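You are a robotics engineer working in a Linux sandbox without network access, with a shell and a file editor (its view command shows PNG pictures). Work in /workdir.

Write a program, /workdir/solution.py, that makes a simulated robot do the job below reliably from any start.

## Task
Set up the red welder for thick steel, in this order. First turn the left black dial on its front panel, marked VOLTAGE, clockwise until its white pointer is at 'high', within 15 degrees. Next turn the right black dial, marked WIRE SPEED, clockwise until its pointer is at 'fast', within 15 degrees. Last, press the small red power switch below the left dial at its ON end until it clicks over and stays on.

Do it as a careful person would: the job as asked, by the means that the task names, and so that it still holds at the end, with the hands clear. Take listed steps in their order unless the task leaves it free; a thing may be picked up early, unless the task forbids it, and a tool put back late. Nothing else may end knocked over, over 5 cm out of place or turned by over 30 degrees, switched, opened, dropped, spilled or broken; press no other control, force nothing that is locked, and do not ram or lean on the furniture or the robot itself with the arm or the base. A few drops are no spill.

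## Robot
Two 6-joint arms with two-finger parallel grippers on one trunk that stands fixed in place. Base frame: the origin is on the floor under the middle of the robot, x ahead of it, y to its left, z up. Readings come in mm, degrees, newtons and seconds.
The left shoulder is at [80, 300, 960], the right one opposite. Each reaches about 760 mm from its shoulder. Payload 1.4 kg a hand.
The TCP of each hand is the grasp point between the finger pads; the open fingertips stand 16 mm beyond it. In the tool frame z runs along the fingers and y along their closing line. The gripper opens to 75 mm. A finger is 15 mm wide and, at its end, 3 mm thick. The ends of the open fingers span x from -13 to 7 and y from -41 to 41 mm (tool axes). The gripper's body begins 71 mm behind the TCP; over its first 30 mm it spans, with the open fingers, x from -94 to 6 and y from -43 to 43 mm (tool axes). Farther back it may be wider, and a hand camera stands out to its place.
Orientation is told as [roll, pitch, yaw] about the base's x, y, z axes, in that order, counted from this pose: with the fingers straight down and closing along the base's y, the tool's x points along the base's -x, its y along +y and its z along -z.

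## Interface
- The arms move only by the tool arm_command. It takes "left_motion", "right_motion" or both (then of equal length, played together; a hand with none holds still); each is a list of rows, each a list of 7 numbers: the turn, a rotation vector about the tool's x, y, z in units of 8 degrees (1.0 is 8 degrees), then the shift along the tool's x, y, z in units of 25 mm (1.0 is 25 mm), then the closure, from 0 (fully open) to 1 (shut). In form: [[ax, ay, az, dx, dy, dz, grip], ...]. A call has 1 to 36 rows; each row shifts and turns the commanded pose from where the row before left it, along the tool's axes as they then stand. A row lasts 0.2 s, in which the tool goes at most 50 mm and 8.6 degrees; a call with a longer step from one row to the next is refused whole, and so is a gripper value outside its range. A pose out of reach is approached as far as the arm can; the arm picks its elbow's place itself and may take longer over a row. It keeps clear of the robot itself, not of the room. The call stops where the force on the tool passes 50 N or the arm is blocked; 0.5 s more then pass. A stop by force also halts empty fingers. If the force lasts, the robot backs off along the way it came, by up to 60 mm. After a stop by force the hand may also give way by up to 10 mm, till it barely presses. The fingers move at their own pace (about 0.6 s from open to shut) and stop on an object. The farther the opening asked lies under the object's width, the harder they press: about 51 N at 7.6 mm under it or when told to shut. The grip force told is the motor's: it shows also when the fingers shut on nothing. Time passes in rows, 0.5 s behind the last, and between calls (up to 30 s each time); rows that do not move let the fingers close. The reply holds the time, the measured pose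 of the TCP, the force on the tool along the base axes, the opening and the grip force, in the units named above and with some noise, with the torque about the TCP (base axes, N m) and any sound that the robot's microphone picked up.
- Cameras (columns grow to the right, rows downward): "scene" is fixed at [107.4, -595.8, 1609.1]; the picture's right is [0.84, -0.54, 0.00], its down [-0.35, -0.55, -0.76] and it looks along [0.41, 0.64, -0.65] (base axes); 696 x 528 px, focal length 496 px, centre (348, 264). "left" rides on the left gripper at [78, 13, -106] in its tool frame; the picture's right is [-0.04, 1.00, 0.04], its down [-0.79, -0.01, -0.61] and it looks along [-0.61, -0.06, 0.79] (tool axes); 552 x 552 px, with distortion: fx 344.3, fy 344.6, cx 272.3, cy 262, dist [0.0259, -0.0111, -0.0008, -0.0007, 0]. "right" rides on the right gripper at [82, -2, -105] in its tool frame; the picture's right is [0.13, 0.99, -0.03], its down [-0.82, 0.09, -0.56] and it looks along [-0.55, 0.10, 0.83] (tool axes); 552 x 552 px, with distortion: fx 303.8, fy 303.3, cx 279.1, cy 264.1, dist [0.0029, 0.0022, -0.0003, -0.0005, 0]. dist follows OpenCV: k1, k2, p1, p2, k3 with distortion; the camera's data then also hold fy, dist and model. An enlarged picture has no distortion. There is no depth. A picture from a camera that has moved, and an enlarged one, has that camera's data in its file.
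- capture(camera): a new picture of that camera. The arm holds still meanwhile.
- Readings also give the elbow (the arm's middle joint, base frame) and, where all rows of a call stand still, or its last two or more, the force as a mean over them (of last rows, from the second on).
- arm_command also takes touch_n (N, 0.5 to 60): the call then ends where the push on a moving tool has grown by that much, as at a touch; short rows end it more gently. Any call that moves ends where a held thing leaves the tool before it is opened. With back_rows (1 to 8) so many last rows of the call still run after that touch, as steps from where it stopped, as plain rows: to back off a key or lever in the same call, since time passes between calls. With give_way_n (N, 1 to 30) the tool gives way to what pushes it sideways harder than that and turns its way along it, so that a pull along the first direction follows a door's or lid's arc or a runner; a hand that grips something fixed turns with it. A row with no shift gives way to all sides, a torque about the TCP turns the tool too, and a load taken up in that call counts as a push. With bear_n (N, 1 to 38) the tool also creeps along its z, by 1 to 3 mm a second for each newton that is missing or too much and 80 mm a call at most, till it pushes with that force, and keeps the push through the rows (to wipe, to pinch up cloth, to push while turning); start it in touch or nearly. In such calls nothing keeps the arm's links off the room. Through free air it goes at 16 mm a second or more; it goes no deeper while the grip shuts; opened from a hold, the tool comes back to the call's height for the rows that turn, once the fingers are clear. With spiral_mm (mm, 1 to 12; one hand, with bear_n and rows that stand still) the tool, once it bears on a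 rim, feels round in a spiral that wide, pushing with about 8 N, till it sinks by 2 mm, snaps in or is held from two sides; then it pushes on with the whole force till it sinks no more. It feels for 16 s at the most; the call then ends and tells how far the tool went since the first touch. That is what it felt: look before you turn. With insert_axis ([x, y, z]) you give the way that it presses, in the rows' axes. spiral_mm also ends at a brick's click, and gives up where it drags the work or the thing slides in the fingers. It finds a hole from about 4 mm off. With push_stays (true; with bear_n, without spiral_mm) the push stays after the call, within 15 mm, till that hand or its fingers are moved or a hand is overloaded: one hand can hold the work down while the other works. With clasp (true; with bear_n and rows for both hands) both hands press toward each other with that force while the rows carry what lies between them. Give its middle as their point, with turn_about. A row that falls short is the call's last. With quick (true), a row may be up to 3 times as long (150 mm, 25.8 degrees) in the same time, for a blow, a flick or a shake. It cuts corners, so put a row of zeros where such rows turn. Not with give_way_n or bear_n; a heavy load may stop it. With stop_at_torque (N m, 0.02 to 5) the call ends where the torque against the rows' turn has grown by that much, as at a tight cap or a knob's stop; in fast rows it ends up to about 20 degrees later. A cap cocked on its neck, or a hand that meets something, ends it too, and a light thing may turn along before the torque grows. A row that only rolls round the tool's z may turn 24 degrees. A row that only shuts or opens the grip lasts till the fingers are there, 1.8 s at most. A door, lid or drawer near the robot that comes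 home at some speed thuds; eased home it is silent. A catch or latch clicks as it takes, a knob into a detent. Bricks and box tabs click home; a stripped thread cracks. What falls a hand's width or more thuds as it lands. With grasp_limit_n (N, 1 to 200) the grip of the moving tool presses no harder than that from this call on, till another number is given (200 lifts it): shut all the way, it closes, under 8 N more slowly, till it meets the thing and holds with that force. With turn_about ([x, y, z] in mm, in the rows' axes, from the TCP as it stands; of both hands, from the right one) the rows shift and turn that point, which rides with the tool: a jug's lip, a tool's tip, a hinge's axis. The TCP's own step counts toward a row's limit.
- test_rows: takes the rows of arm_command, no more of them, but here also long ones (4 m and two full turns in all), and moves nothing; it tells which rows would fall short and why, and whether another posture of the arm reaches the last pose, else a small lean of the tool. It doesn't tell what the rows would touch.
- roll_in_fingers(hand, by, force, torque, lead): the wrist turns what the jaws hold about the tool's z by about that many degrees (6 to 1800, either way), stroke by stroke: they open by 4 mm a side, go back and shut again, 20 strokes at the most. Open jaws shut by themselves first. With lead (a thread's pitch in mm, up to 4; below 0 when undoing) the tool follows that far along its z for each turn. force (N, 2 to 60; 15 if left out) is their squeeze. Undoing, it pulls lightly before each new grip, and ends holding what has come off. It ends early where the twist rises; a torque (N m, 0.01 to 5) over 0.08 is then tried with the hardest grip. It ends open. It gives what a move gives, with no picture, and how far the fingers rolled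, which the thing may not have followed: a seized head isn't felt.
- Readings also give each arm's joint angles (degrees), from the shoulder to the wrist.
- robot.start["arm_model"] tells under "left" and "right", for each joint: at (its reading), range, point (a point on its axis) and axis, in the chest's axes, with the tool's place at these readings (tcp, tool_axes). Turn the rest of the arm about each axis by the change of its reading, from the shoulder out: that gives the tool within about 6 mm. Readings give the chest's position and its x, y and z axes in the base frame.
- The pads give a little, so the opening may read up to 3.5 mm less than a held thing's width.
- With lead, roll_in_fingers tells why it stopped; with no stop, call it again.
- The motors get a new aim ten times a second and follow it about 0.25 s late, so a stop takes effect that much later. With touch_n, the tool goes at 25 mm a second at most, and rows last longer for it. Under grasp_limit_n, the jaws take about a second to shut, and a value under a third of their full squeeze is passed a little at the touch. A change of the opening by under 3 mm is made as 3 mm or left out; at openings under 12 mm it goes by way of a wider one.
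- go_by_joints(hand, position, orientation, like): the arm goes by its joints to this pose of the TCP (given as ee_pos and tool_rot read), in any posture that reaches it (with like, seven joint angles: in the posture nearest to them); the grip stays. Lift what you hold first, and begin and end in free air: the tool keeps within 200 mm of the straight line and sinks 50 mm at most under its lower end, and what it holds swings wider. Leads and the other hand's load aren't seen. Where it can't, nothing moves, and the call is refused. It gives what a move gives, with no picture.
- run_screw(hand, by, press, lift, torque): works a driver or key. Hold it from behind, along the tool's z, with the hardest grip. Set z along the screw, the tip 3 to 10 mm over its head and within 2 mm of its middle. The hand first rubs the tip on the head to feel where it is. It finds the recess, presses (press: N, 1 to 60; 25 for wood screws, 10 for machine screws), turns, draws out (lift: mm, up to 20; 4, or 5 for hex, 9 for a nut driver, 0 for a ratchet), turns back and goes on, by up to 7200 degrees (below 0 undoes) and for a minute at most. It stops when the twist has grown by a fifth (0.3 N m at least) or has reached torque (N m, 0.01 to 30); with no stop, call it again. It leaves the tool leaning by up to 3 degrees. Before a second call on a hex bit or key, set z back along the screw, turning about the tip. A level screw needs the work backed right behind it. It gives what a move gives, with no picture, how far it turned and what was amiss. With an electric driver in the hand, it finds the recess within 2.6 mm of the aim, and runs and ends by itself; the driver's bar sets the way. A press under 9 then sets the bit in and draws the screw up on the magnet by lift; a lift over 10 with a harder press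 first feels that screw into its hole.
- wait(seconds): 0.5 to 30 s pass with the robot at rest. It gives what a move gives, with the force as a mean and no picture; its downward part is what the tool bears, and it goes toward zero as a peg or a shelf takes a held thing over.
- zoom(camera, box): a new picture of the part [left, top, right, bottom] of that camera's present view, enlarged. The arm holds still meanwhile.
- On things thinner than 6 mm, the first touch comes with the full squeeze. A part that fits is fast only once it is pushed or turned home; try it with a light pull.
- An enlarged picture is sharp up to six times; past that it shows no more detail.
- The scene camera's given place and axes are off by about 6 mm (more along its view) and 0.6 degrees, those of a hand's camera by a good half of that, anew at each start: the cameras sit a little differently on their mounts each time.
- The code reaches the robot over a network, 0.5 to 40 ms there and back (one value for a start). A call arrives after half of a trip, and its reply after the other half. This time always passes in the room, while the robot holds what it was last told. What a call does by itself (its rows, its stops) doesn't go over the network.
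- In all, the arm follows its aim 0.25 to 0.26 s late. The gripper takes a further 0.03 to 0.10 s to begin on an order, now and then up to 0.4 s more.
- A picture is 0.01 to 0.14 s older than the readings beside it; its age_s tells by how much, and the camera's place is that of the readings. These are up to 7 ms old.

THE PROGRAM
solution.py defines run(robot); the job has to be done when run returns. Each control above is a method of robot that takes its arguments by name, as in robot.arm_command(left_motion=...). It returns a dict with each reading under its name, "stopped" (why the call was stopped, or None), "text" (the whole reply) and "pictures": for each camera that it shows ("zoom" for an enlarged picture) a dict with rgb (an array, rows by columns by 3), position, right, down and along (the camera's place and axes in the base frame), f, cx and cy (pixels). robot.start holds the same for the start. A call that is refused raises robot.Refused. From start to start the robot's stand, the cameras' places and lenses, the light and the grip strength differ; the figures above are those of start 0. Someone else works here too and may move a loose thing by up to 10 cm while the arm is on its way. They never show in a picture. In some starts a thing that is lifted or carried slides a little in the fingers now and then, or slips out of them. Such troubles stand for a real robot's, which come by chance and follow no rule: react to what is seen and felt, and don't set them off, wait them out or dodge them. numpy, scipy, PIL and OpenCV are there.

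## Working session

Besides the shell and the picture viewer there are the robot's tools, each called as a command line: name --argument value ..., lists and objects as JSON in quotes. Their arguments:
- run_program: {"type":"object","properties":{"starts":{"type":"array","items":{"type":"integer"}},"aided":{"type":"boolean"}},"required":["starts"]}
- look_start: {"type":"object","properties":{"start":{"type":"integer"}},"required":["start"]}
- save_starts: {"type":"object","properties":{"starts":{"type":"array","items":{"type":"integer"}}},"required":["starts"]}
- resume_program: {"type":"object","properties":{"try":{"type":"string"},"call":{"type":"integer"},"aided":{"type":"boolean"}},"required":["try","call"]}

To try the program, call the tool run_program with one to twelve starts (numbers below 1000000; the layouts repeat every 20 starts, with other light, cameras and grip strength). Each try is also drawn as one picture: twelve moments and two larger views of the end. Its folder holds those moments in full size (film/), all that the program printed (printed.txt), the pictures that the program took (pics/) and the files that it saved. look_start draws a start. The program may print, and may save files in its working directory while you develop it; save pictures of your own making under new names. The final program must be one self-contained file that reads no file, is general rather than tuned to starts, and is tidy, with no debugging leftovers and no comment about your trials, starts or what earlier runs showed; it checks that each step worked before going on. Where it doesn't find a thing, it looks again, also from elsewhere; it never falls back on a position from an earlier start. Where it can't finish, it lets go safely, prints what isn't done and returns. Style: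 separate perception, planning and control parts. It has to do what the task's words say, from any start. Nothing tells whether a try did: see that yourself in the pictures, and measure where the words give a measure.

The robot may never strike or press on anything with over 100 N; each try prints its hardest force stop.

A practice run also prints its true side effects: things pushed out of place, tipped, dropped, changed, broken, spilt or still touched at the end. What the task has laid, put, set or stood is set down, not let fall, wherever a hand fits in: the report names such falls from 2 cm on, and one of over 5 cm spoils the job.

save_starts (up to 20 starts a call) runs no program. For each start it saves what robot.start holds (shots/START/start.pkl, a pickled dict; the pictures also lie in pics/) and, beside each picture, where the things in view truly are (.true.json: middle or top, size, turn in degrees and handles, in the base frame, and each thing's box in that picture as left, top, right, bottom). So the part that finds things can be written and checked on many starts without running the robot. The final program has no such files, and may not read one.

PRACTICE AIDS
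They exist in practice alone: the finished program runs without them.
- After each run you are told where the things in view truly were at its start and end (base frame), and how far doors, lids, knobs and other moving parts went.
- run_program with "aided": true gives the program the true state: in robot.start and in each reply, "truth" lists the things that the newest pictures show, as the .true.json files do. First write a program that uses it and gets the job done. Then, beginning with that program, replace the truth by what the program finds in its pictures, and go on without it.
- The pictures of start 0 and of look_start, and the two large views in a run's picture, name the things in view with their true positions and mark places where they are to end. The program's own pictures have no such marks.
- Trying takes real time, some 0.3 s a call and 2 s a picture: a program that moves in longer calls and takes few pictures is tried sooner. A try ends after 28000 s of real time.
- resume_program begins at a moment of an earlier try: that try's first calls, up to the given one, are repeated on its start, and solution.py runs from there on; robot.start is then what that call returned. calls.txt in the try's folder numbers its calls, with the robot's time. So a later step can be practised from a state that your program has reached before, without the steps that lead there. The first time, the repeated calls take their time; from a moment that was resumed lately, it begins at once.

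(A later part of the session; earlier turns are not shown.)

run_program --starts '[710210,711231,712252,713273,714294,715315,716336,717357,718378,719399,833345,844465]'

```text
start 710210: the program ran to its end; ended at 154 s after 81 calls; force stops 0; side effects: none; picture: runs/030_start710210/film.png
truly, at the start (base frame, mm): voltage dial middle [705.0, -91.0, 1043.0], turned to -30.0 degrees (shut -90.0, open 90.0); wire speed dial middle [696.0, -193.0, 1043.0], turned to 40.0 degrees (shut -120.0, open 120.0); welder power switch middle [712.0, -87.0, 954.0], turned to -12.0 degrees (shut -12.0, open 12.0); vice screw bar middle [364.0, -317.0, 857.0], turned to 0.0 degrees (shut 0.0, open 200.0); vice jaw middle [433.0, -324.0, 880.0], slid to 0.0 (shut 0.0, open 75.0); magnetic earth clamp middle [634.0, 132.0, 845.0], turned -95.0 degrees; short steel tube middle [738.0, 223.0, 870.0], turned -61.0 degrees; earth lead middle [466.0, 42.0, 633.0]; short steel tube middle [771.0, 326.0, 870.0], turned -95.0 degrees; steel practice plate middle [770.0, 420.0, 817.0], turned -93.0 degrees
truly, at the end (base frame, mm): voltage dial middle [705.0, -91.0, 1043.0], turned to 90.0 degrees (shut -90.0, open 90.0); wire speed dial middle [696.0, -193.0, 1043.0], turned to 115.0 degrees (shut -120.0, open 120.0); welder power switch middle [712.0, -87.0, 955.0], turned to 11.9 degrees (shut -12.0, open 12.0); vice jaw middle [433.0, -324.0, 880.0], slid to 0.0 (shut 0.0, open 75.0); vice screw bar middle [364.0, -317.0, 857.0], turned to 0.0 degrees (shut 0.0, open 200.0)
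truly, parts that move: voltage dial turns from -90 (shut) to 90 (open) degrees: -30 at the start, -30.2 to 90 on the way, 90 at the end; wire speed dial turns from -120 (shut) to 120 (open) degrees: 40 at the start, 40 to 115.1 on the way, 115 at the end; welder power switch turns from -12 (shut) to 12 (open) degrees: -12 at the start, -12 to 11.9 on the way, 11.9 at the end; vice screw bar turns from 0 (shut) to 200 (open) degrees: 0 at the start, 0 to 0 on the way, 0 at the end; vice jaw slides from 0 (shut) to 75 (open) mm: 0 at the start, 0 to 0 on the way, 0 at the end; wire spool door turns from 0 (shut) to 90 (open) degrees: 0 at the start, 0 to 0 on the way, 0 at the end; gas valve turns from 0 (shut) to 180 (open) degrees: 0 at the start, 0 to 0 on the way, 0 at the end; degreaser spray bottle trigger turns from 0 (shut) to 20 (open) degrees: -0 at the start, -0 to -0 on the way, -0 at the end
Done: VOLTAGE to 'high'
Done: WIRE SPEED to 'fast'
Done: power switch on

start 711231: the program ran to its end; ended at 181 s after 101 calls; force stops 0; side effects: none; picture: runs/030_start711231/film.png
truly, at the start (base frame, mm): voltage dial middle [736.0, 26.0, 1157.0], turned to -30.0 degrees (shut -90.0, open 90.0); wire speed dial middle [737.0, -87.0, 1157.0], turned to 40.0 degrees (shut -120.0, open 120.0); welder power switch middle [743.0, 31.0, 1058.0], turned to -12.0 degrees (shut -12.0, open 12.0); vice screw bar middle [387.0, -260.0, 952.0], turned to 0.0 degrees (shut 0.0, open 200.0); vice jaw middle [464.0, -259.0, 977.0], slid to 0.0 (shut 0.0, open 82.0); earth lead middle [461.0, 145.0, 706.0]; rusty coil spring middle [686.0, -270.0, 1065.0], turned -81.0 degrees; wood varnish tin middle [820.0, 196.0, 965.0], turned -71.0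 degrees
truly, at the end (base frame, mm): voltage dial middle [736.0, 26.0, 1157.0], turned to 90.0 degrees (shut -90.0, open 90.0); wire speed dial middle [737.0, -87.0, 1157.0], turned to 115.1 degrees (shut -120.0, open 120.0); welder power switch middle [743.0, 31.0, 1060.0], turned to 11.9 degrees (shut -12.0, open 12.0); vice screw bar middle [387.0, -260.0, 952.0], turned to 0.0 degrees (shut 0.0, open 200.0); vice jaw middle [464.0, -259.0, 977.0], slid to 0.0 (shut 0.0, open 82.0); rusty coil spring middle [686.0, -270.0, 1065.0], turned -81.0 degrees
truly, parts that move: voltage dial turns from -90 (shut) to 90 (open) degrees: -30 at the start, -30 to 90 on the way, 90 at the end; wire speed dial turns from -120 (shut) to 120 (open) degrees: 40 at the start, 40 to 115.1 on the way, 115.1 at the end; welder power switch turns from -12 (shut) to 12 (open) degrees: -12 at the start, -12 to 12 on the way, 11.9 at the end; vice screw bar turns from 0 (shut) to 200 (open) degrees: 0 at the start, 0 to 0 on the way, 0 at the end; vice jaw slides from 0 (shut) to 82 (open) mm: 0 at the start, 0 to 0 on the way, 0 at the end; wire spool door turns from 0 (shut) to 90 (open) degrees: 0 at the start, 0 to 0 on the way, 0 at the end; gas valve turns from 0 (shut) to 180 (open) degrees: 0 at the start, 0 to 0 on the way, 0 at the end; flow gauge needle turns from -120 (shut) to 120 (open) degrees: -120 at the start, -120 to -120 on the way, -120 at the end
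Done: VOLTAGE to 'high'
Done: WIRE SPEED to 'fast'
Done: power switch on

start 712252: the program ran to its end; ended at 123 s after 68 calls; force stops 0; side effects: none; picture: runs/030_start712252/film.png
truly, at the start (base frame, mm): voltage dial middle [712.0, 113.0, 1176.0], turned to -30.0 degrees (shut -90.0, open 90.0); wire speed dial middle [706.0, -2.0, 1176.0], turned to 40.0 degrees (shut -120.0, open 120.0); welder power switch middle [720.0, 118.0, 1076.0], turned to -12.0 degrees (shut -12.0, open 12.0); vice screw bar middle [342.0, -155.0, 968.0], turned to 0.0 degrees (shut 0.0, open 200.0); vice jaw middle [419.0, -159.0, 993.0], slid to 0.0 (shut 0.0, open 83.0); earth lead middle [441.0, 251.0, 718.0]; magnetic earth clamp middle [624.0, 358.0, 955.0], turned -93.0 degrees
truly, at the end (base frame, mm): voltage dial middle [712.0, 113.0, 1176.0], turned to 89.6 degrees (shut -90.0, open 90.0); wire speed dial middle [706.0, -2.0, 1176.0], turned to 113.9 degrees (shut -120.0, open 120.0); welder power switch middle [720.0, 118.0, 1077.0], turned to 12.0 degrees (shut -12.0, open 12.0); vice jaw middle [419.0, -159.0, 993.0], slid to 0.0 (shut 0.0, open 83.0); vice screw bar middle [342.0, -155.0, 968.0], turned to 0.0 degrees (shut 0.0, open 200.0)
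truly, parts that move: voltage dial turns from -90 (shut) to 90 (open) degrees: -30 at the start, -30 to 89.6 on the way, 89.6 at the end; wire speed dial turns from -120 (shut) to 120 (open) degrees: 40 at the start, 40 to 113.9 on the way, 113.9 at the end; welder power switch turns from -12 (shut) to 12 (open) degrees: -12 at the start, -12 to 12 on the way, 12 at the end; vice screw bar turns from 0 (shut) to 200 (open) degrees: 0 at the start, 0 to 0 on the way, 0 at the end; vice jaw slides from 0 (shut) to 83 (open) mm: 0 at the start, 0 to 0 on the way, 0 at the end; wire spool door turns from 0 (shut) to 90 (open) degrees: 0 at the start, 0 to 0 on the way, 0 at the end; gas valve turns from 0 (shut) to 180 (open) degrees: 0 at the start, 0 to 0 on the way, 0 at the end
Done: VOLTAGE to 'high'
Done: WIRE SPEED to 'fast'
Done: power switch on

start 713273: the program ran to its end; ended at 149 s after 81 calls; force stops 0; side effects: none; picture: runs/030_start713273/film.png
truly, at the start (base frame, mm): voltage dial middle [634.0, -45.0, 1045.0], turned to -30.0 degrees (shut -90.0, open 90.0); wire speed dial middle [630.0, -146.0, 1045.0], turned to 40.0 degrees (shut -120.0, open 120.0); welder power switch middle [640.0, -41.0, 957.0], turned to -12.0 degrees (shut -12.0, open 12.0); vice screw bar middle [310.0, -287.0, 862.0], turned to -0.0 degrees (shut 0.0, open 200.0); vice jaw middle [379.0, -290.0, 884.0], slid to -0.0 (shut 0.0, open 74.0); magnetic earth clamp middle [552.0, 170.0, 850.0], turned -92.0 degrees; short steel tube middle [648.0, 249.0, 875.0], turned -44.0 degrees; lid middle [585.0, -280.0, 979.0], turned 166.0 degrees; spray can middle [585.0, -280.0, 902.0], turned 166.0 degrees
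truly, at the end (base frame, mm): voltage dial middle [634.0, -45.0, 1045.0], turned to 89.3 degrees (shut -90.0, open 90.0); wire speed dial middle [630.0, -146.0, 1045.0], turned to 113.7 degrees (shut -120.0, open 120.0); welder power switch middle [640.0, -41.0, 959.0], turned to 11.9 degrees (shut -12.0, open 12.0); vice jaw middle [379.0, -290.0, 884.0], slid to -0.0 (shut 0.0, open 74.0); lid middle [585.0, -280.0, 979.0], turned 166.0 degrees; vice screw bar middle [310.0, -287.0, 862.0], turned to -0.0 degrees (shut 0.0, open 200.0); spray can middle [585.0, -280.0, 902.0], turned 166.0 degrees
truly, parts that move: voltage dial turns from -90 (shut) to 90 (open) degrees: -30 at the start, -30 to 89.3 on the way, 89.3 at the end; wire speed dial turns from -120 (shut) to 120 (open) degrees: 40 at the start, 40 to 113.7 on the way, 113.7 at the end; welder power switch turns from -12 (shut) to 12 (open) degrees: -12 at the start, -12 to 11.9 on the way, 11.9 at the end; vice screw bar turns from 0 (shut) to 200 (open) degrees: -0 at the start, -0 to -0 on the way, -0 at the end; vice jaw slides from 0 (shut) to 74 (open) mm: -0 at the start, -0 to -0 on the way, -0 at the end; wire spool door turns from 0 (shut) to 90 (open) degrees: 0 at the start, 0 to 0 on the way, 0 at the end; gas valve turns from 0 (shut) to 180 (open) degrees: 0 at the start, 0 to 0 on the way, 0 at the end; flow gauge needle turns from -120 (shut) to 120 (open) degrees: -120 at the start, -120 to -120 on the way, -120 at the end
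Done: VOLTAGE to 'high'
Done: WIRE SPEED to 'fast'
Done: power switch on

start 714294: the program ran to its end; ended at 125 s after 67 calls; force stops 0; side effects: none; picture: runs/030_start714294/film.png
truly, at the start (base frame, mm): voltage dial middle [640.0, 73.0, 1038.0], turned to -30.0 degrees (shut -90.0, open 90.0); wire speed dial middle [652.0, -28.0, 1038.0], turned to 40.0 degrees (shut -120.0, open 120.0); welder power switch middle [646.0, 79.0, 949.0], turned to -12.0 degrees (shut -12.0, open 12.0); vice screw bar middle [354.0, -218.0, 853.0], turned to 0.0 degrees (shut 0.0, open 200.0); magnetic earth clamp middle [525.0, 275.0, 841.0], turned -83.0 degrees; vice jaw middle [423.0, -210.0, 875.0], slid to 0.0 (shut 0.0, open 74.0); short steel tube middle [617.0, 401.0, 866.0], turned -44.0 degrees; earth lead middle [379.0, 153.0, 630.0]; short steel tube middle [644.0, 486.0, 866.0], turned -94.0 degrees; steel practice plate middle [612.0, 573.0, 813.0], turned -60.0 degrees; paint tin middle [665.0, -161.0, 883.0], turned 41.0 degrees; sanding block middle [751.0, 442.0, 824.0], turned 18.0 degrees; lid middle [665.0, -161.0, 958.0], turned 41.0 degrees
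truly, at the end (base frame, mm): wire speed dial middle [652.0, -28.0, 1038.0], turned to 114.4 degrees (shut -120.0, open 120.0); welder power switch middle [646.0, 79.0, 950.0], turned to 11.9 degrees (shut -12.0, open 12.0); vice jaw middle [423.0, -210.0, 875.0], slid to 0.0 (shut 0.0, open 74.0); vice screw bar middle [354.0, -218.0, 853.0], turned to 0.0 degrees (shut 0.0, open 200.0)
truly, parts that move: voltage dial turns from -90 (shut) to 90 (open) degrees: -30 at the start, -30.2 to 89.2 on the way, 89.2 at the end; wire speed dial turns from -120 (shut) to 120 (open) degrees: 40 at the start, 40 to 114.4 on the way, 114.4 at the end; welder power switch turns from -12 (shut) to 12 (open) degrees: -12 at the start, -12 to 11.9 on the way, 11.9 at the end; vice screw bar turns from 0 (shut) to 200 (open) degrees: 0 at the start, 0 to 0 on the way, 0 at the end; vice jaw slides from 0 (shut) to 74 (open) mm: 0 at the start, 0 to 0 on the way, 0 at the end; wire spool door turns from 0 (shut) to 90 (open) degrees: 0 at the start, 0 to 0 on the way, 0 at the end; gas valve turns from 0 (shut) to 180 (open) degrees: 0 at the start, 0 to 0 on the way, 0 at the end; degreaser spray bottle trigger turns from 0 (shut) to 20 (open) degrees: -0 at the start, -0 to -0 on the way, -0 at the end
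Done: VOLTAGE to 'high'
Done: WIRE SPEED to 'fast'
Done: power switch on

start 715315: the program ran to its end; ended at 123 s after 69 calls; force stops 0; side effects: none; picture: runs/030_start715315/film.png
truly, at the start (base frame, mm): voltage dial middle [699.0, 142.0, 1194.0], turned to -30.0 degrees (shut -90.0, open 90.0); wire speed dial middle [712.0, 26.0, 1194.0], turned to 40.0 degrees (shut -120.0, open 120.0); welder power switch middle [705.0, 149.0, 1092.0], turned to -12.0 degrees (shut -12.0, open 12.0); vice screw bar middle [369.0, -189.0, 981.0], turned to -0.0 degrees (shut 0.0, open 200.0); vice jaw middle [448.0, -181.0, 1007.0], slid to -0.0 (shut 0.0, open 85.0); magnetic earth clamp middle [568.0, 375.0, 968.0], turned -84.0 degrees; earth lead middle [402.0, 236.0, 725.0]
truly, at the end (base frame, mm): voltage dial middle [699.0, 142.0, 1194.0], turned to 90.0 degrees (shut -90.0, open 90.0); wire speed dial middle [712.0, 26.0, 1194.0], turned to 113.7 degrees (shut -120.0, open 120.0); welder power switch middle [705.0, 149.0, 1093.0], turned to 12.0 degrees (shut -12.0, open 12.0); vice screw bar middle [369.0, -189.0, 981.0], turned to -0.0 degrees (shut 0.0, open 200.0); vice jaw middle [448.0, -181.0, 1007.0], slid to -0.0 (shut 0.0, open 85.0); magnetic earth clamp middle [568.0, 375.0, 968.0], turned -84.0 degrees
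truly, parts that move: voltage dial turns from -90 (shut) to 90 (open) degrees: -30 at the start, -30 to 90 on the way, 90 at the end; wire speed dial turns from -120 (shut) to 120 (open) degrees: 40 at the start, 39.9 to 113.7 on the way, 113.7 at the end; welder power switch turns from -12 (shut) to 12 (open) degrees: -12 at the start, -12 to 12 on the way, 12 at the end; vice screw bar turns from 0 (shut) to 200 (open) degrees: -0 at the start, -0 to -0 on the way, -0 at the end; vice jaw slides from 0 (shut) to 85 (open) mm: -0 at the start, -0 to -0 on the way, -0 at the end; wire spool door turns from 0 (shut) to 90 (open) degrees: 0 at the start, 0 to 0 on the way, 0 at the end; gas valve turns from 0 (shut) to 180 (open) degrees: 0 at the start, 0 to 0 on the way, 0 at the end
Done: VOLTAGE to 'high'
Done: WIRE SPEED to 'fast'
Done: power switch on

start 716336: the program ran to its end; ended at 124 s after 65 calls; force stops 0; side effects: none; picture: runs/030_start716336/film.png
truly, at the start (base frame, mm): voltage dial middle [688.0, 84.0, 1046.0], turned to -30.0 degrees (shut -90.0, open 90.0); wire speed dial middle [700.0, -18.0, 1046.0], turned to 40.0 degrees (shut -120.0, open 120.0); welder power switch middle [694.0, 89.0, 957.0], turned to -12.0 degrees (shut -12.0, open 12.0); vice screw bar middle [400.0, -207.0, 860.0], turned to 0.0 degrees (shut 0.0, open 200.0); magnetic earth clamp middle [574.0, 287.0, 848.0], turned -84.0 degrees; vice jaw middle [469.0, -199.0, 883.0], slid to 0.0 (shut 0.0, open 75.0); earth lead middle [427.0, 165.0, 636.0]; short steel tube middle [666.0, 438.0, 874.0], turned -84.0 degrees; short steel tube middle [668.0, 504.0, 874.0], turned -84.0 degrees; pein hammer middle [790.0, 295.0, 944.0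], turned 55.0 degrees; steel practice plate middle [654.0, 595.0, 820.0], turned -88.0 degrees; sanding block middle [812.0, 440.0, 832.0], turned 0.0 degrees
truly, at the end (base frame, mm): voltage dial middle [688.0, 84.0, 1046.0], turned to 89.3 degrees (shut -90.0, open 90.0); wire speed dial middle [700.0, -18.0, 1046.0], turned to 114.3 degrees (shut -120.0, open 120.0); welder power switch middle [694.0, 89.0, 958.0], turned to 11.9 degrees (shut -12.0, open 12.0); vice screw bar middle [400.0, -207.0, 860.0], turned to 0.0 degrees (shut 0.0, open 200.0); vice jaw middle [469.0, -199.0, 883.0], slid to 0.0 (shut 0.0, open 75.0)
truly, parts that move: voltage dial turns from -90 (shut) to 90 (open) degrees: -30 at the start, -30.2 to 89.3 on the way, 89.3 at the end; wire speed dial turns from -120 (shut) to 120 (open) degrees: 40 at the start, 40 to 114.3 on the way, 114.3 at the end; welder power switch turns from -12 (shut) to 12 (open) degrees: -12 at the start, -12 to 11.9 on the way, 11.9 at the end; vice screw bar turns from 0 (shut) to 200 (open) degrees: 0 at the start, 0 to 0 on the way, 0 at the end; vice jaw slides from 0 (shut) to 75 (open) mm: 0 at the start, 0 to 0 on the way, 0 at the end; wire spool door turns from 0 (shut) to 90 (open) degrees: 0 at the start, 0 to 0 on the way, 0 at the end; wire spool turns from 0 (shut) to 360 (open) degrees: 0 at the start, 0 to 0 on the way, 0 at the end; gas valve turns from 0 (shut) to 180 (open) degrees: 0 at the start, 0 to 0 on the way, 0 at the end
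Done: VOLTAGE to 'high'
Done: WIRE SPEED to 'fast'
Done: power switch on

start 717357: the program ran to its end; ended at 156 s after 85 calls; force stops 0; side effects: none; picture: runs/030_start717357/film.png
truly, at the start (base frame, mm): voltage dial middle [666.0, 41.0, 1152.0], turned to -30.0 degrees (shut -90.0, open 90.0); wire speed dial middle [667.0, -72.0, 1152.0], turned to 40.0 degrees (shut -120.0, open 120.0); welder power switch middle [673.0, 47.0, 1054.0], turned to -12.0 degrees (shut -12.0, open 12.0); vice screw bar middle [318.0, -247.0, 947.0], turned to -0.0 degrees (shut 0.0, open 200.0); vice jaw middle [395.0, -246.0, 972.0], slid to -0.0 (shut 0.0, open 82.0); earth lead middle [389.0, 159.0, 700.0]; magnetic earth clamp middle [562.0, 277.0, 934.0], turned -89.0 degrees; spray can middle [584.0, -218.0, 992.0], turned 97.0 degrees; lid middle [584.0, -218.0, 1078.0], turned 97.0 degrees; spray can middle [752.0, -237.0, 992.0], turned 52.0 degrees; short steel tube middle [704.0, 432.0, 962.0], turned -132.0 degrees; short steel tube middle [688.0, 505.0, 962.0], turned -89.0 degrees
truly, at the end (base frame, mm): voltage dial middle [666.0, 41.0, 1152.0], turned to 89.2 degrees (shut -90.0, open 90.0); wire speed dial middle [667.0, -72.0, 1152.0], turned to 113.9 degrees (shut -120.0, open 120.0); welder power switch middle [673.0, 47.0, 1055.0], turned to 11.9 degrees (shut -12.0, open 12.0); vice jaw middle [395.0, -246.0, 972.0], slid to -0.0 (shut 0.0, open 82.0); vice screw bar middle [318.0, -247.0, 947.0], turned to -0.0 degrees (shut 0.0, open 200.0); lid middle [584.0, -218.0, 1078.0], turned 97.0 degrees; spray can middle [584.0, -218.0, 992.0], turned 97.0 degrees; magnetic earth clamp middle [562.0, 277.0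, 934.0], turned -89.0 degrees
truly, parts that move: voltage dial turns from -90 (shut) to 90 (open) degrees: -30 at the start, -30.1 to 89.2 on the way, 89.2 at the end; wire speed dial turns from -120 (shut) to 120 (open) degrees: 40 at the start, 40 to 113.9 on the way, 113.9 at the end; welder power switch turns from -12 (shut) to 12 (open) degrees: -12 at the start, -12 to 11.9 on the way, 11.9 at the end; vice screw bar turns from 0 (shut) to 200 (open) degrees: -0 at the start, -0 to -0 on the way, -0 at the end; vice jaw slides from 0 (shut) to 82 (open) mm: -0 at the start, -0 to -0 on the way, -0 at the end; wire spool door turns from 0 (shut) to 90 (open) degrees: 0 at the start, 0 to 0 on the way, 0 at the end; gas valve turns from 0 (shut) to 180 (open) degrees: 0 at the start, 0 to 0 on the way, 0 at the end; flow gauge needle turns from -120 (shut) to 120 (open) degrees: -120 at the start, -120 to -120 on the way, -120 at the end
Done: VOLTAGE to 'high'
Done: WIRE SPEED to 'fast'
Done: power switch on

start 718378: the program ran to its end; ended at 162 s after 91 calls; force stops 0; side effects: none; picture: runs/030_start718378/film.png
truly, at the start (base frame, mm): voltage dial middle [709.0, 96.0, 1203.0], turned to -30.0 degrees (shut -90.0, open 90.0); wire speed dial middle [722.0, -22.0, 1203.0], turned to 40.0 degrees (shut -120.0, open 120.0); welder power switch middle [716.0, 102.0, 1100.0], turned to -12.0 degrees (shut -12.0, open 12.0); vice screw bar middle [375.0, -237.0, 989.0], turned to 0.0 degrees (shut 0.0, open 200.0); vice jaw middle [455.0, -228.0, 1015.0], slid to 0.0 (shut 0.0, open 86.0); magnetic earth clamp middle [579.0, 331.0, 976.0], turned -84.0 degrees; earth lead middle [411.0, 192.0, 731.0]; short steel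 tube middle [683.0, 470.0, 1005.0], turned -62.0 degrees
truly, at the end (base frame, mm): voltage dial middle [709.0, 96.0, 1203.0], turned to 89.7 degrees (shut -90.0, open 90.0); wire speed dial middle [722.0, -22.0, 1203.0], turned to 113.9 degrees (shut -120.0, open 120.0); welder power switch middle [716.0, 102.0, 1102.0], turned to 12.0 degrees (shut -12.0, open 12.0); vice screw bar middle [375.0, -237.0, 989.0], turned to 0.0 degrees (shut 0.0, open 200.0); vice jaw middle [455.0, -228.0, 1015.0], slid to 0.0 (shut 0.0, open 86.0); magnetic earth clamp middle [579.0, 331.0, 976.0], turned -84.0 degrees; short steel tube middle [683.0, 470.0, 1005.0], turned -62.0 degrees
truly, parts that move: voltage dial turns from -90 (shut) to 90 (open) degrees: -30 at the start, -30 to 89.7 on the way, 89.7 at the end; wire speed dial turns from -120 (shut) to 120 (open) degrees: 40 at the start, 40 to 113.9 on the way, 113.9 at the end; welder power switch turns from -12 (shut) to 12 (open) degrees: -12 at the start, -12 to 12 on the way, 12 at the end; vice screw bar turns from 0 (shut) to 200 (open) degrees: 0 at the start, 0 to 0 on the way, 0 at the end; vice jaw slides from 0 (shut) to 86 (open) mm: 0 at the start, 0 to 0 on the way, 0 at the end; wire spool door turns from 0 (shut) to 90 (open) degrees: 0 at the start, 0 to 0 on the way, 0 at the end; gas valve turns from 0 (shut) to 180 (open) degrees: 0 at the start, 0 to 0 on the way, 0 at the end; flow gauge needle turns from -120 (shut) to 120 (open) degrees: -120 at the start, -120 to -120 on the way, -120 at the end
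Done: VOLTAGE to 'high'
Done: WIRE SPEED to 'fast'
Done: power switch on

start 719399: the program ran to its end; ended at 127 s after 67 calls; force stops 0; side effects: none; picture: runs/030_start719399/film.png
truly, at the start (base frame, mm): voltage dial middle [663.0, 37.0, 1062.0], turned to -30.0 degrees (shut -90.0, open 90.0); wire speed dial middle [664.0, -66.0, 1062.0], turned to 40.0 degrees (shut -120.0, open 120.0); welder power switch middle [669.0, 42.0, 973.0], turned to -12.0 degrees (shut -12.0, open 12.0); vice screw bar middle [347.0, -226.0, 876.0], turned to 0.0 degrees (shut 0.0, open 200.0); magnetic earth clamp middle [568.0, 251.0, 864.0], turned -89.0 degrees; vice jaw middle [417.0, -225.0, 898.0], slid to 0.0 (shut 0.0, open 75.0); earth lead middle [409.0, 143.0, 651.0]; short steel tube middle [677.0, 447.0, 889.0], turned -110.0 degrees; short steel tube middle [714.0, 349.0, 889.0], turned -48.0 degrees; water bottle middle [669.0, -246.0, 958.0], turned -175.0 degrees; steel practice plate middle [695.0, 543.0, 835.0], turned -70.0 degrees; water bottle cap middle [669.0, -246.0, 1080.0], turned -175.0 degrees; sanding block middle [806.0, 357.0, 847.0], turned 12.0 degrees
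truly, at the end (base frame, mm): voltage dial middle [663.0, 37.0, 1062.0], turned to 89.5 degrees (shut -90.0, open 90.0); wire speed dial middle [664.0, -66.0, 1062.0], turned to 112.6 degrees (shut -120.0, open 120.0); welder power switch middle [669.0, 42.0, 974.0], turned to 11.9 degrees (shut -12.0, open 12.0); vice jaw middle [417.0, -225.0, 898.0], slid to 0.0 (shut 0.0, open 75.0); vice screw bar middle [347.0, -226.0, 876.0], turned to 0.0 degrees (shut 0.0, open 200.0); water bottle cap middle [669.0, -246.0, 1080.0], turned -175.0 degrees
truly, parts that move: voltage dial turns from -90 (shut) to 90 (open) degrees: -30 at the start, -30.1 to 89.5 on the way, 89.5 at the end; wire speed dial turns from -120 (shut) to 120 (open) degrees: 40 at the start, 40 to 112.6 on the way, 112.6 at the end; welder power switch turns from -12 (shut) to 12 (open) degrees: -12 at the start, -12 to 11.9 on the way, 11.9 at the end; vice screw bar turns from 0 (shut) to 200 (open) degrees: 0 at the start, 0 to 0 on the way, 0 at the end; vice jaw slides from 0 (shut) to 75 (open) mm: 0 at the start, 0 to 0 on the way, 0 at the end; wire spool door turns from 0 (shut) to 90 (open) degrees: 0 at the start, 0 to 0 on the way, 0 at the end; wire spool turns from 0 (shut) to 360 (open) degrees: 0 at the start, 0 to 0 on the way, 0 at the end; gas valve turns from 0 (shut) to 180 (open) degrees: 0 at the start, 0 to 0 on the way, 0 at the end
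Done: VOLTAGE to 'high'
Done: WIRE SPEED to 'fast'
Done: power switch on

start 833345: the program ran to its end; ended at 206 s after 132 calls; force stops 0; side effects: none; picture: runs/030_start833345/film.png
truly, at the start (base frame, mm): voltage dial middle [756.0, 15.0, 1191.0], turned to -30.0 degrees (shut -90.0, open 90.0); wire speed dial middle [757.0, -102.0, 1191.0], turned to 40.0 degrees (shut -120.0, open 120.0); welder power switch middle [764.0, 20.0, 1090.0], turned to -12.0 degrees (shut -12.0, open 12.0); vice screw bar middle [396.0, -278.0, 980.0], turned to -0.0 degrees (shut 0.0, open 200.0); vice jaw middle [475.0, -278.0, 1006.0], slid to -0.0 (shut 0.0, open 85.0); earth lead middle [473.0, 139.0, 726.0]; magnetic earth clamp middle [652.0, 258.0, 967.0], turned -90.0 degrees
truly, at the end (base frame, mm): voltage dial middle [756.0, 15.0, 1191.0], turned to 90.0 degrees (shut -90.0, open 90.0); wire speed dial middle [757.0, -102.0, 1191.0], turned to 115.2 degrees (shut -120.0, open 120.0); welder power switch middle [764.0, 20.0, 1091.0], turned to 12.0 degrees (shut -12.0, open 12.0); vice screw bar middle [396.0, -278.0, 980.0], turned to -0.0 degrees (shut 0.0, open 200.0); vice jaw middle [475.0, -278.0, 1006.0], slid to -0.0 (shut 0.0, open 85.0); magnetic earth clamp middle [652.0, 258.0, 967.0], turned -90.0 degrees
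truly, parts that move: voltage dial turns from -90 (shut) to 90 (open) degrees: -30 at the start, -30.7 to 90 on the way, 90 at the end; wire speed dial turns from -120 (shut) to 120 (open) degrees: 40 at the start, 40 to 115.5 on the way, 115.2 at the end; welder power switch turns from -12 (shut) to 12 (open) degrees: -12 at the start, -12 to 12 on the way, 12 at the end; vice screw bar turns from 0 (shut) to 200 (open) degrees: -0 at the start, -0 to -0 on the way, -0 at the end; vice jaw slides from 0 (shut) to 85 (open) mm: -0 at the start, -0 to -0 on the way, -0 at the end; wire spool door turns from 0 (shut) to 90 (open) degrees: 0 at the start, 0 to 0 on the way, 0 at the end; gas valve turns from 0 (shut) to 180 (open) degrees: 0 at the start, 0 to 0 on the way, 0 at the end; flow gauge needle turns from -120 (shut) to 120 (open) degrees: -120 at the start, -120 to -120 on the way, -120 at the end
Done: VOLTAGE to 'high'
Done: WIRE SPEED to 'fast'
Done: power switch on

start 844465: the program ran to its end; ended at 210 s after 132 calls; force stops 0; side effects: none; picture: runs/030_start844465/film.png
truly, at the start (base frame, mm): voltage dial middle [756.0, 15.0, 1191.0], turned to -30.0 degrees (shut -90.0, open 90.0); wire speed dial middle [757.0, -102.0, 1191.0], turned to 40.0 degrees (shut -120.0, open 120.0); welder power switch middle [764.0, 20.0, 1090.0], turned to -12.0 degrees (shut -12.0, open 12.0); vice screw bar middle [396.0, -278.0, 980.0], turned to -0.0 degrees (shut 0.0, open 200.0); vice jaw middle [475.0, -278.0, 1006.0], slid to -0.0 (shut 0.0, open 85.0); earth lead middle [473.0, 139.0, 726.0]; magnetic earth clamp middle [652.0, 258.0, 967.0], turned -90.0 degrees
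truly, at the end (base frame, mm): voltage dial middle [756.0, 15.0, 1191.0], turned to 90.0 degrees (shut -90.0, open 90.0); wire speed dial middle [757.0, -102.0, 1191.0], turned to 115.8 degrees (shut -120.0, open 120.0); welder power switch middle [764.0, 20.0, 1091.0], turned to 12.0 degrees (shut -12.0, open 12.0); vice screw bar middle [396.0, -278.0, 980.0], turned to -0.0 degrees (shut 0.0, open 200.0); vice jaw middle [475.0, -278.0, 1006.0], slid to -0.0 (shut 0.0, open 85.0); magnetic earth clamp middle [652.0, 258.0, 967.0], turned -90.0 degrees
truly, parts that move: voltage dial turns from -90 (shut) to 90 (open) degrees: -30 at the start, -31.1 to 90 on the way, 90 at the end; wire speed dial turns from -120 (shut) to 120 (open) degrees: 40 at the start, 40 to 115.8 on the way, 115.8 at the end; welder power switch turns from -12 (shut) to 12 (open) degrees: -12 at the start, -12 to 12 on the way, 12 at the end; vice screw bar turns from 0 (shut) to 200 (open) degrees: -0 at the start, -0 to -0 on the way, -0 at the end; vice jaw slides from 0 (shut) to 85 (open) mm: -0 at the start, -0 to -0 on the way, -0 at the end; wire spool door turns from 0 (shut) to 90 (open) degrees: 0 at the start, 0 to 0 on the way, 0 at the end; gas valve turns from 0 (shut) to 180 (open) degrees: 0 at the start, 0 to 0 on the way, 0 at the end; flow gauge needle turns from -120 (shut) to 120 (open) degrees: -120 at the start, -120 to -120 on the way, -120 at the end
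Done: VOLTAGE to 'high'
Done: WIRE SPEED to 'fast'
Done: power switch on
```

```bash
cd /workdir && md5sum solution.py && wc -l solution.py && python -c "import ast;ast.parse(open('solution.py').read());print('parses')" && grep -nE "open\(|np\.load|imread|imwrite|pickle|truth" solution.py; ls -d runs/029* runs/030*; for d in runs/029* runs/030*; do echo "== $d"; tail -n 4 $d/printed.txt; done
```

```text
f48372068a7104061a457ff5aa228a62  solution.py
897 solution.py
parses
runs/029_start700000
runs/029_start701021
runs/029_start702042
runs/029_start703063
runs/029_start704084
runs/029_start705105
runs/029_start706126
runs/029_start707147
runs/029_start708168
runs/029_start709189
runs/029_start811105
runs/029_start822225
runs/030_start710210
runs/030_start711231
runs/030_start712252
runs/030_start713273
runs/030_start714294
runs/030_start715315
runs/030_start716336
runs/030_start717357
runs/030_start718378
runs/030_start719399
runs/030_start833345
runs/030_start844465
== runs/029_start700000
Done: VOLTAGE to 'high'
Done: WIRE SPEED to 'fast'
Done: power switch on
== runs/029_start701021
Done: VOLTAGE to 'high'
Done: WIRE SPEED to 'fast'
Done: power switch on
== runs/029_start702042
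Done: VOLTAGE to 'high'
Done: WIRE SPEED to 'fast'
Done: power switch on
== runs/029_start703063
Done: VOLTAGE to 'high'
Done: WIRE SPEED to 'fast'
Done: power switch on
== runs/029_start704084
Done: VOLTAGE to 'high'
Done: WIRE SPEED to 'fast'
Done: power switch on
== runs/029_start705105
Done: VOLTAGE to 'high'
Done: WIRE SPEED to 'fast'
Done: power switch on
== runs/029_start706126
Done: VOLTAGE to 'high'
Done: WIRE SPEED to 'fast'
Done: power switch on
== runs/029_start707147
Done: VOLTAGE to 'high'
Done: WIRE SPEED to 'fast'
Done: power switch on
== runs/029_start708168
Done: VOLTAGE to 'high'
Done: WIRE SPEED to 'fast'
Done: power switch on
== runs/029_start709189
Done: VOLTAGE to 'high'
Done: WIRE SPEED to 'fast'
Done: power switch on
== runs/029_start811105
Done: VOLTAGE to 'high'
Done: WIRE SPEED to 'fast'
Done: power switch on
== runs/029_start822225
Done: VOLTAGE to 'high'
Done: WIRE SPEED to 'fast'
Done: power switch on
== runs/030_start710210
Done: VOLTAGE to 'high'
Done: WIRE SPEED to 'fast'
Done: power switch on
== runs/030_start711231
Done: VOLTAGE to 'high'
Done: WIRE SPEED to 'fast'
Done: power switch on
== runs/030_start712252
Done: VOLTAGE to 'high'
Done: WIRE SPEED to 'fast'
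Done: power switch on
== runs/030_start713273
Done: VOLTAGE to 'high'
Done: WIRE SPEED to 'fast'
Done: power switch on
== runs/030_start714294
Done: VOLTAGE to 'high'
Done: WIRE SPEED to 'fast'
Done: power switch on
== runs/030_start715315
Done: VOLTAGE to 'high'
Done: WIRE SPEED to 'fast'
Done: power switch on
== runs/030_start716336
Done: VOLTAGE to 'high'
Done: WIRE SPEED to 'fast'
Done: power switch on
== runs/030_start717357
Done: VOLTAGE to 'high'
Done: WIRE SPEED to 'fast'
Done: power switch on
== runs/030_start718378
Done: VOLTAGE to 'high'
Done: WIRE SPEED to 'fast'
Done: power switch on
== runs/030_start719399
Done: VOLTAGE to 'high'
Done: WIRE SPEED to 'fast'
Done: power switch on
== runs/030_start833345
Done: VOLTAGE to 'high'
Done: WIRE SPEED to 'fast'
Done: power switch on
== runs/030_start844465
Done: VOLTAGE to 'high'
Done: WIRE SPEED to 'fast'
Done: power switch on
```

View /workdir/runs/030_start844465/film.png

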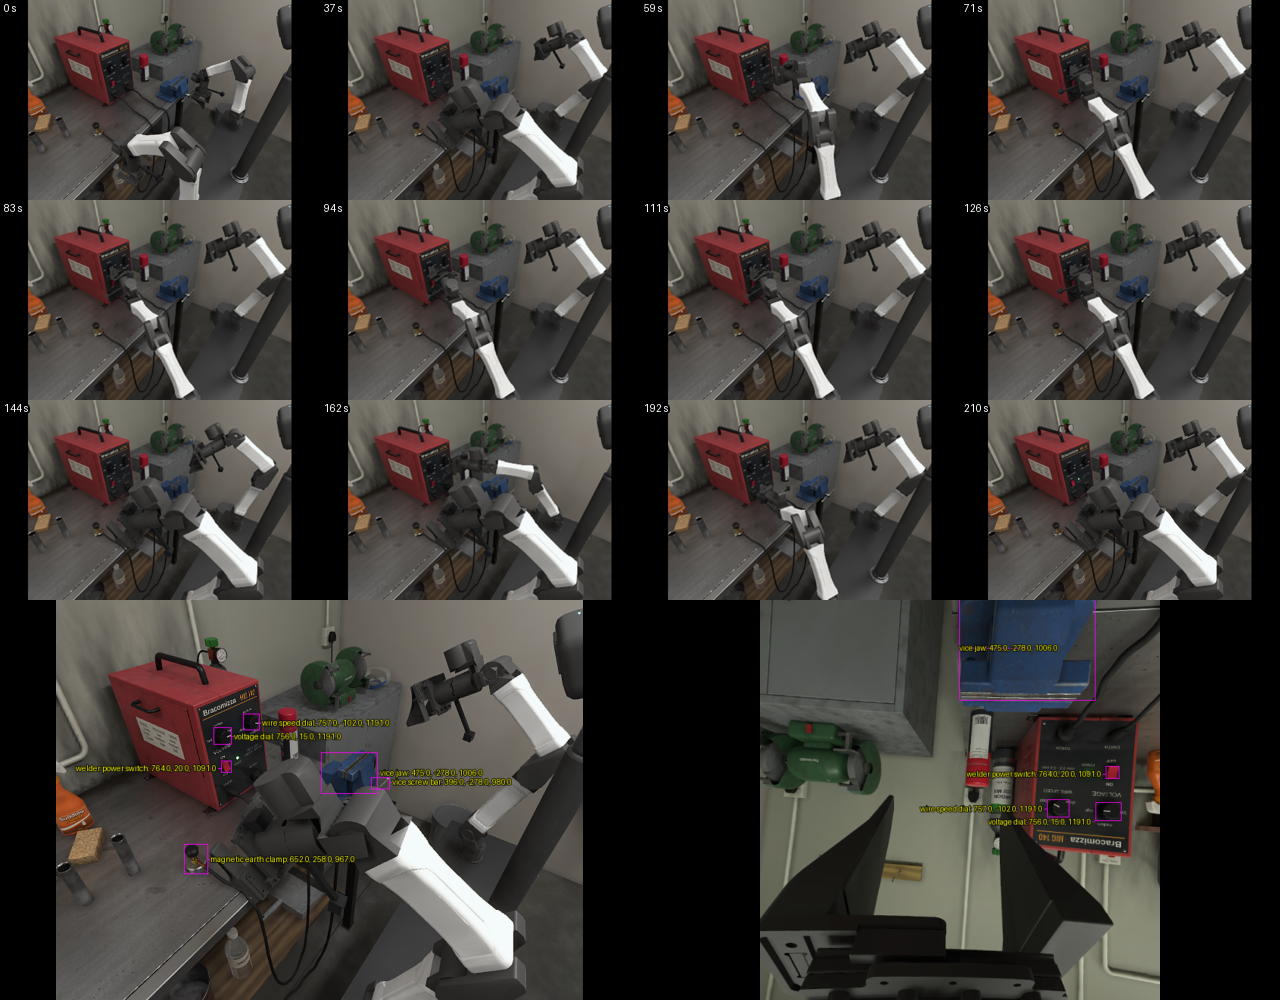

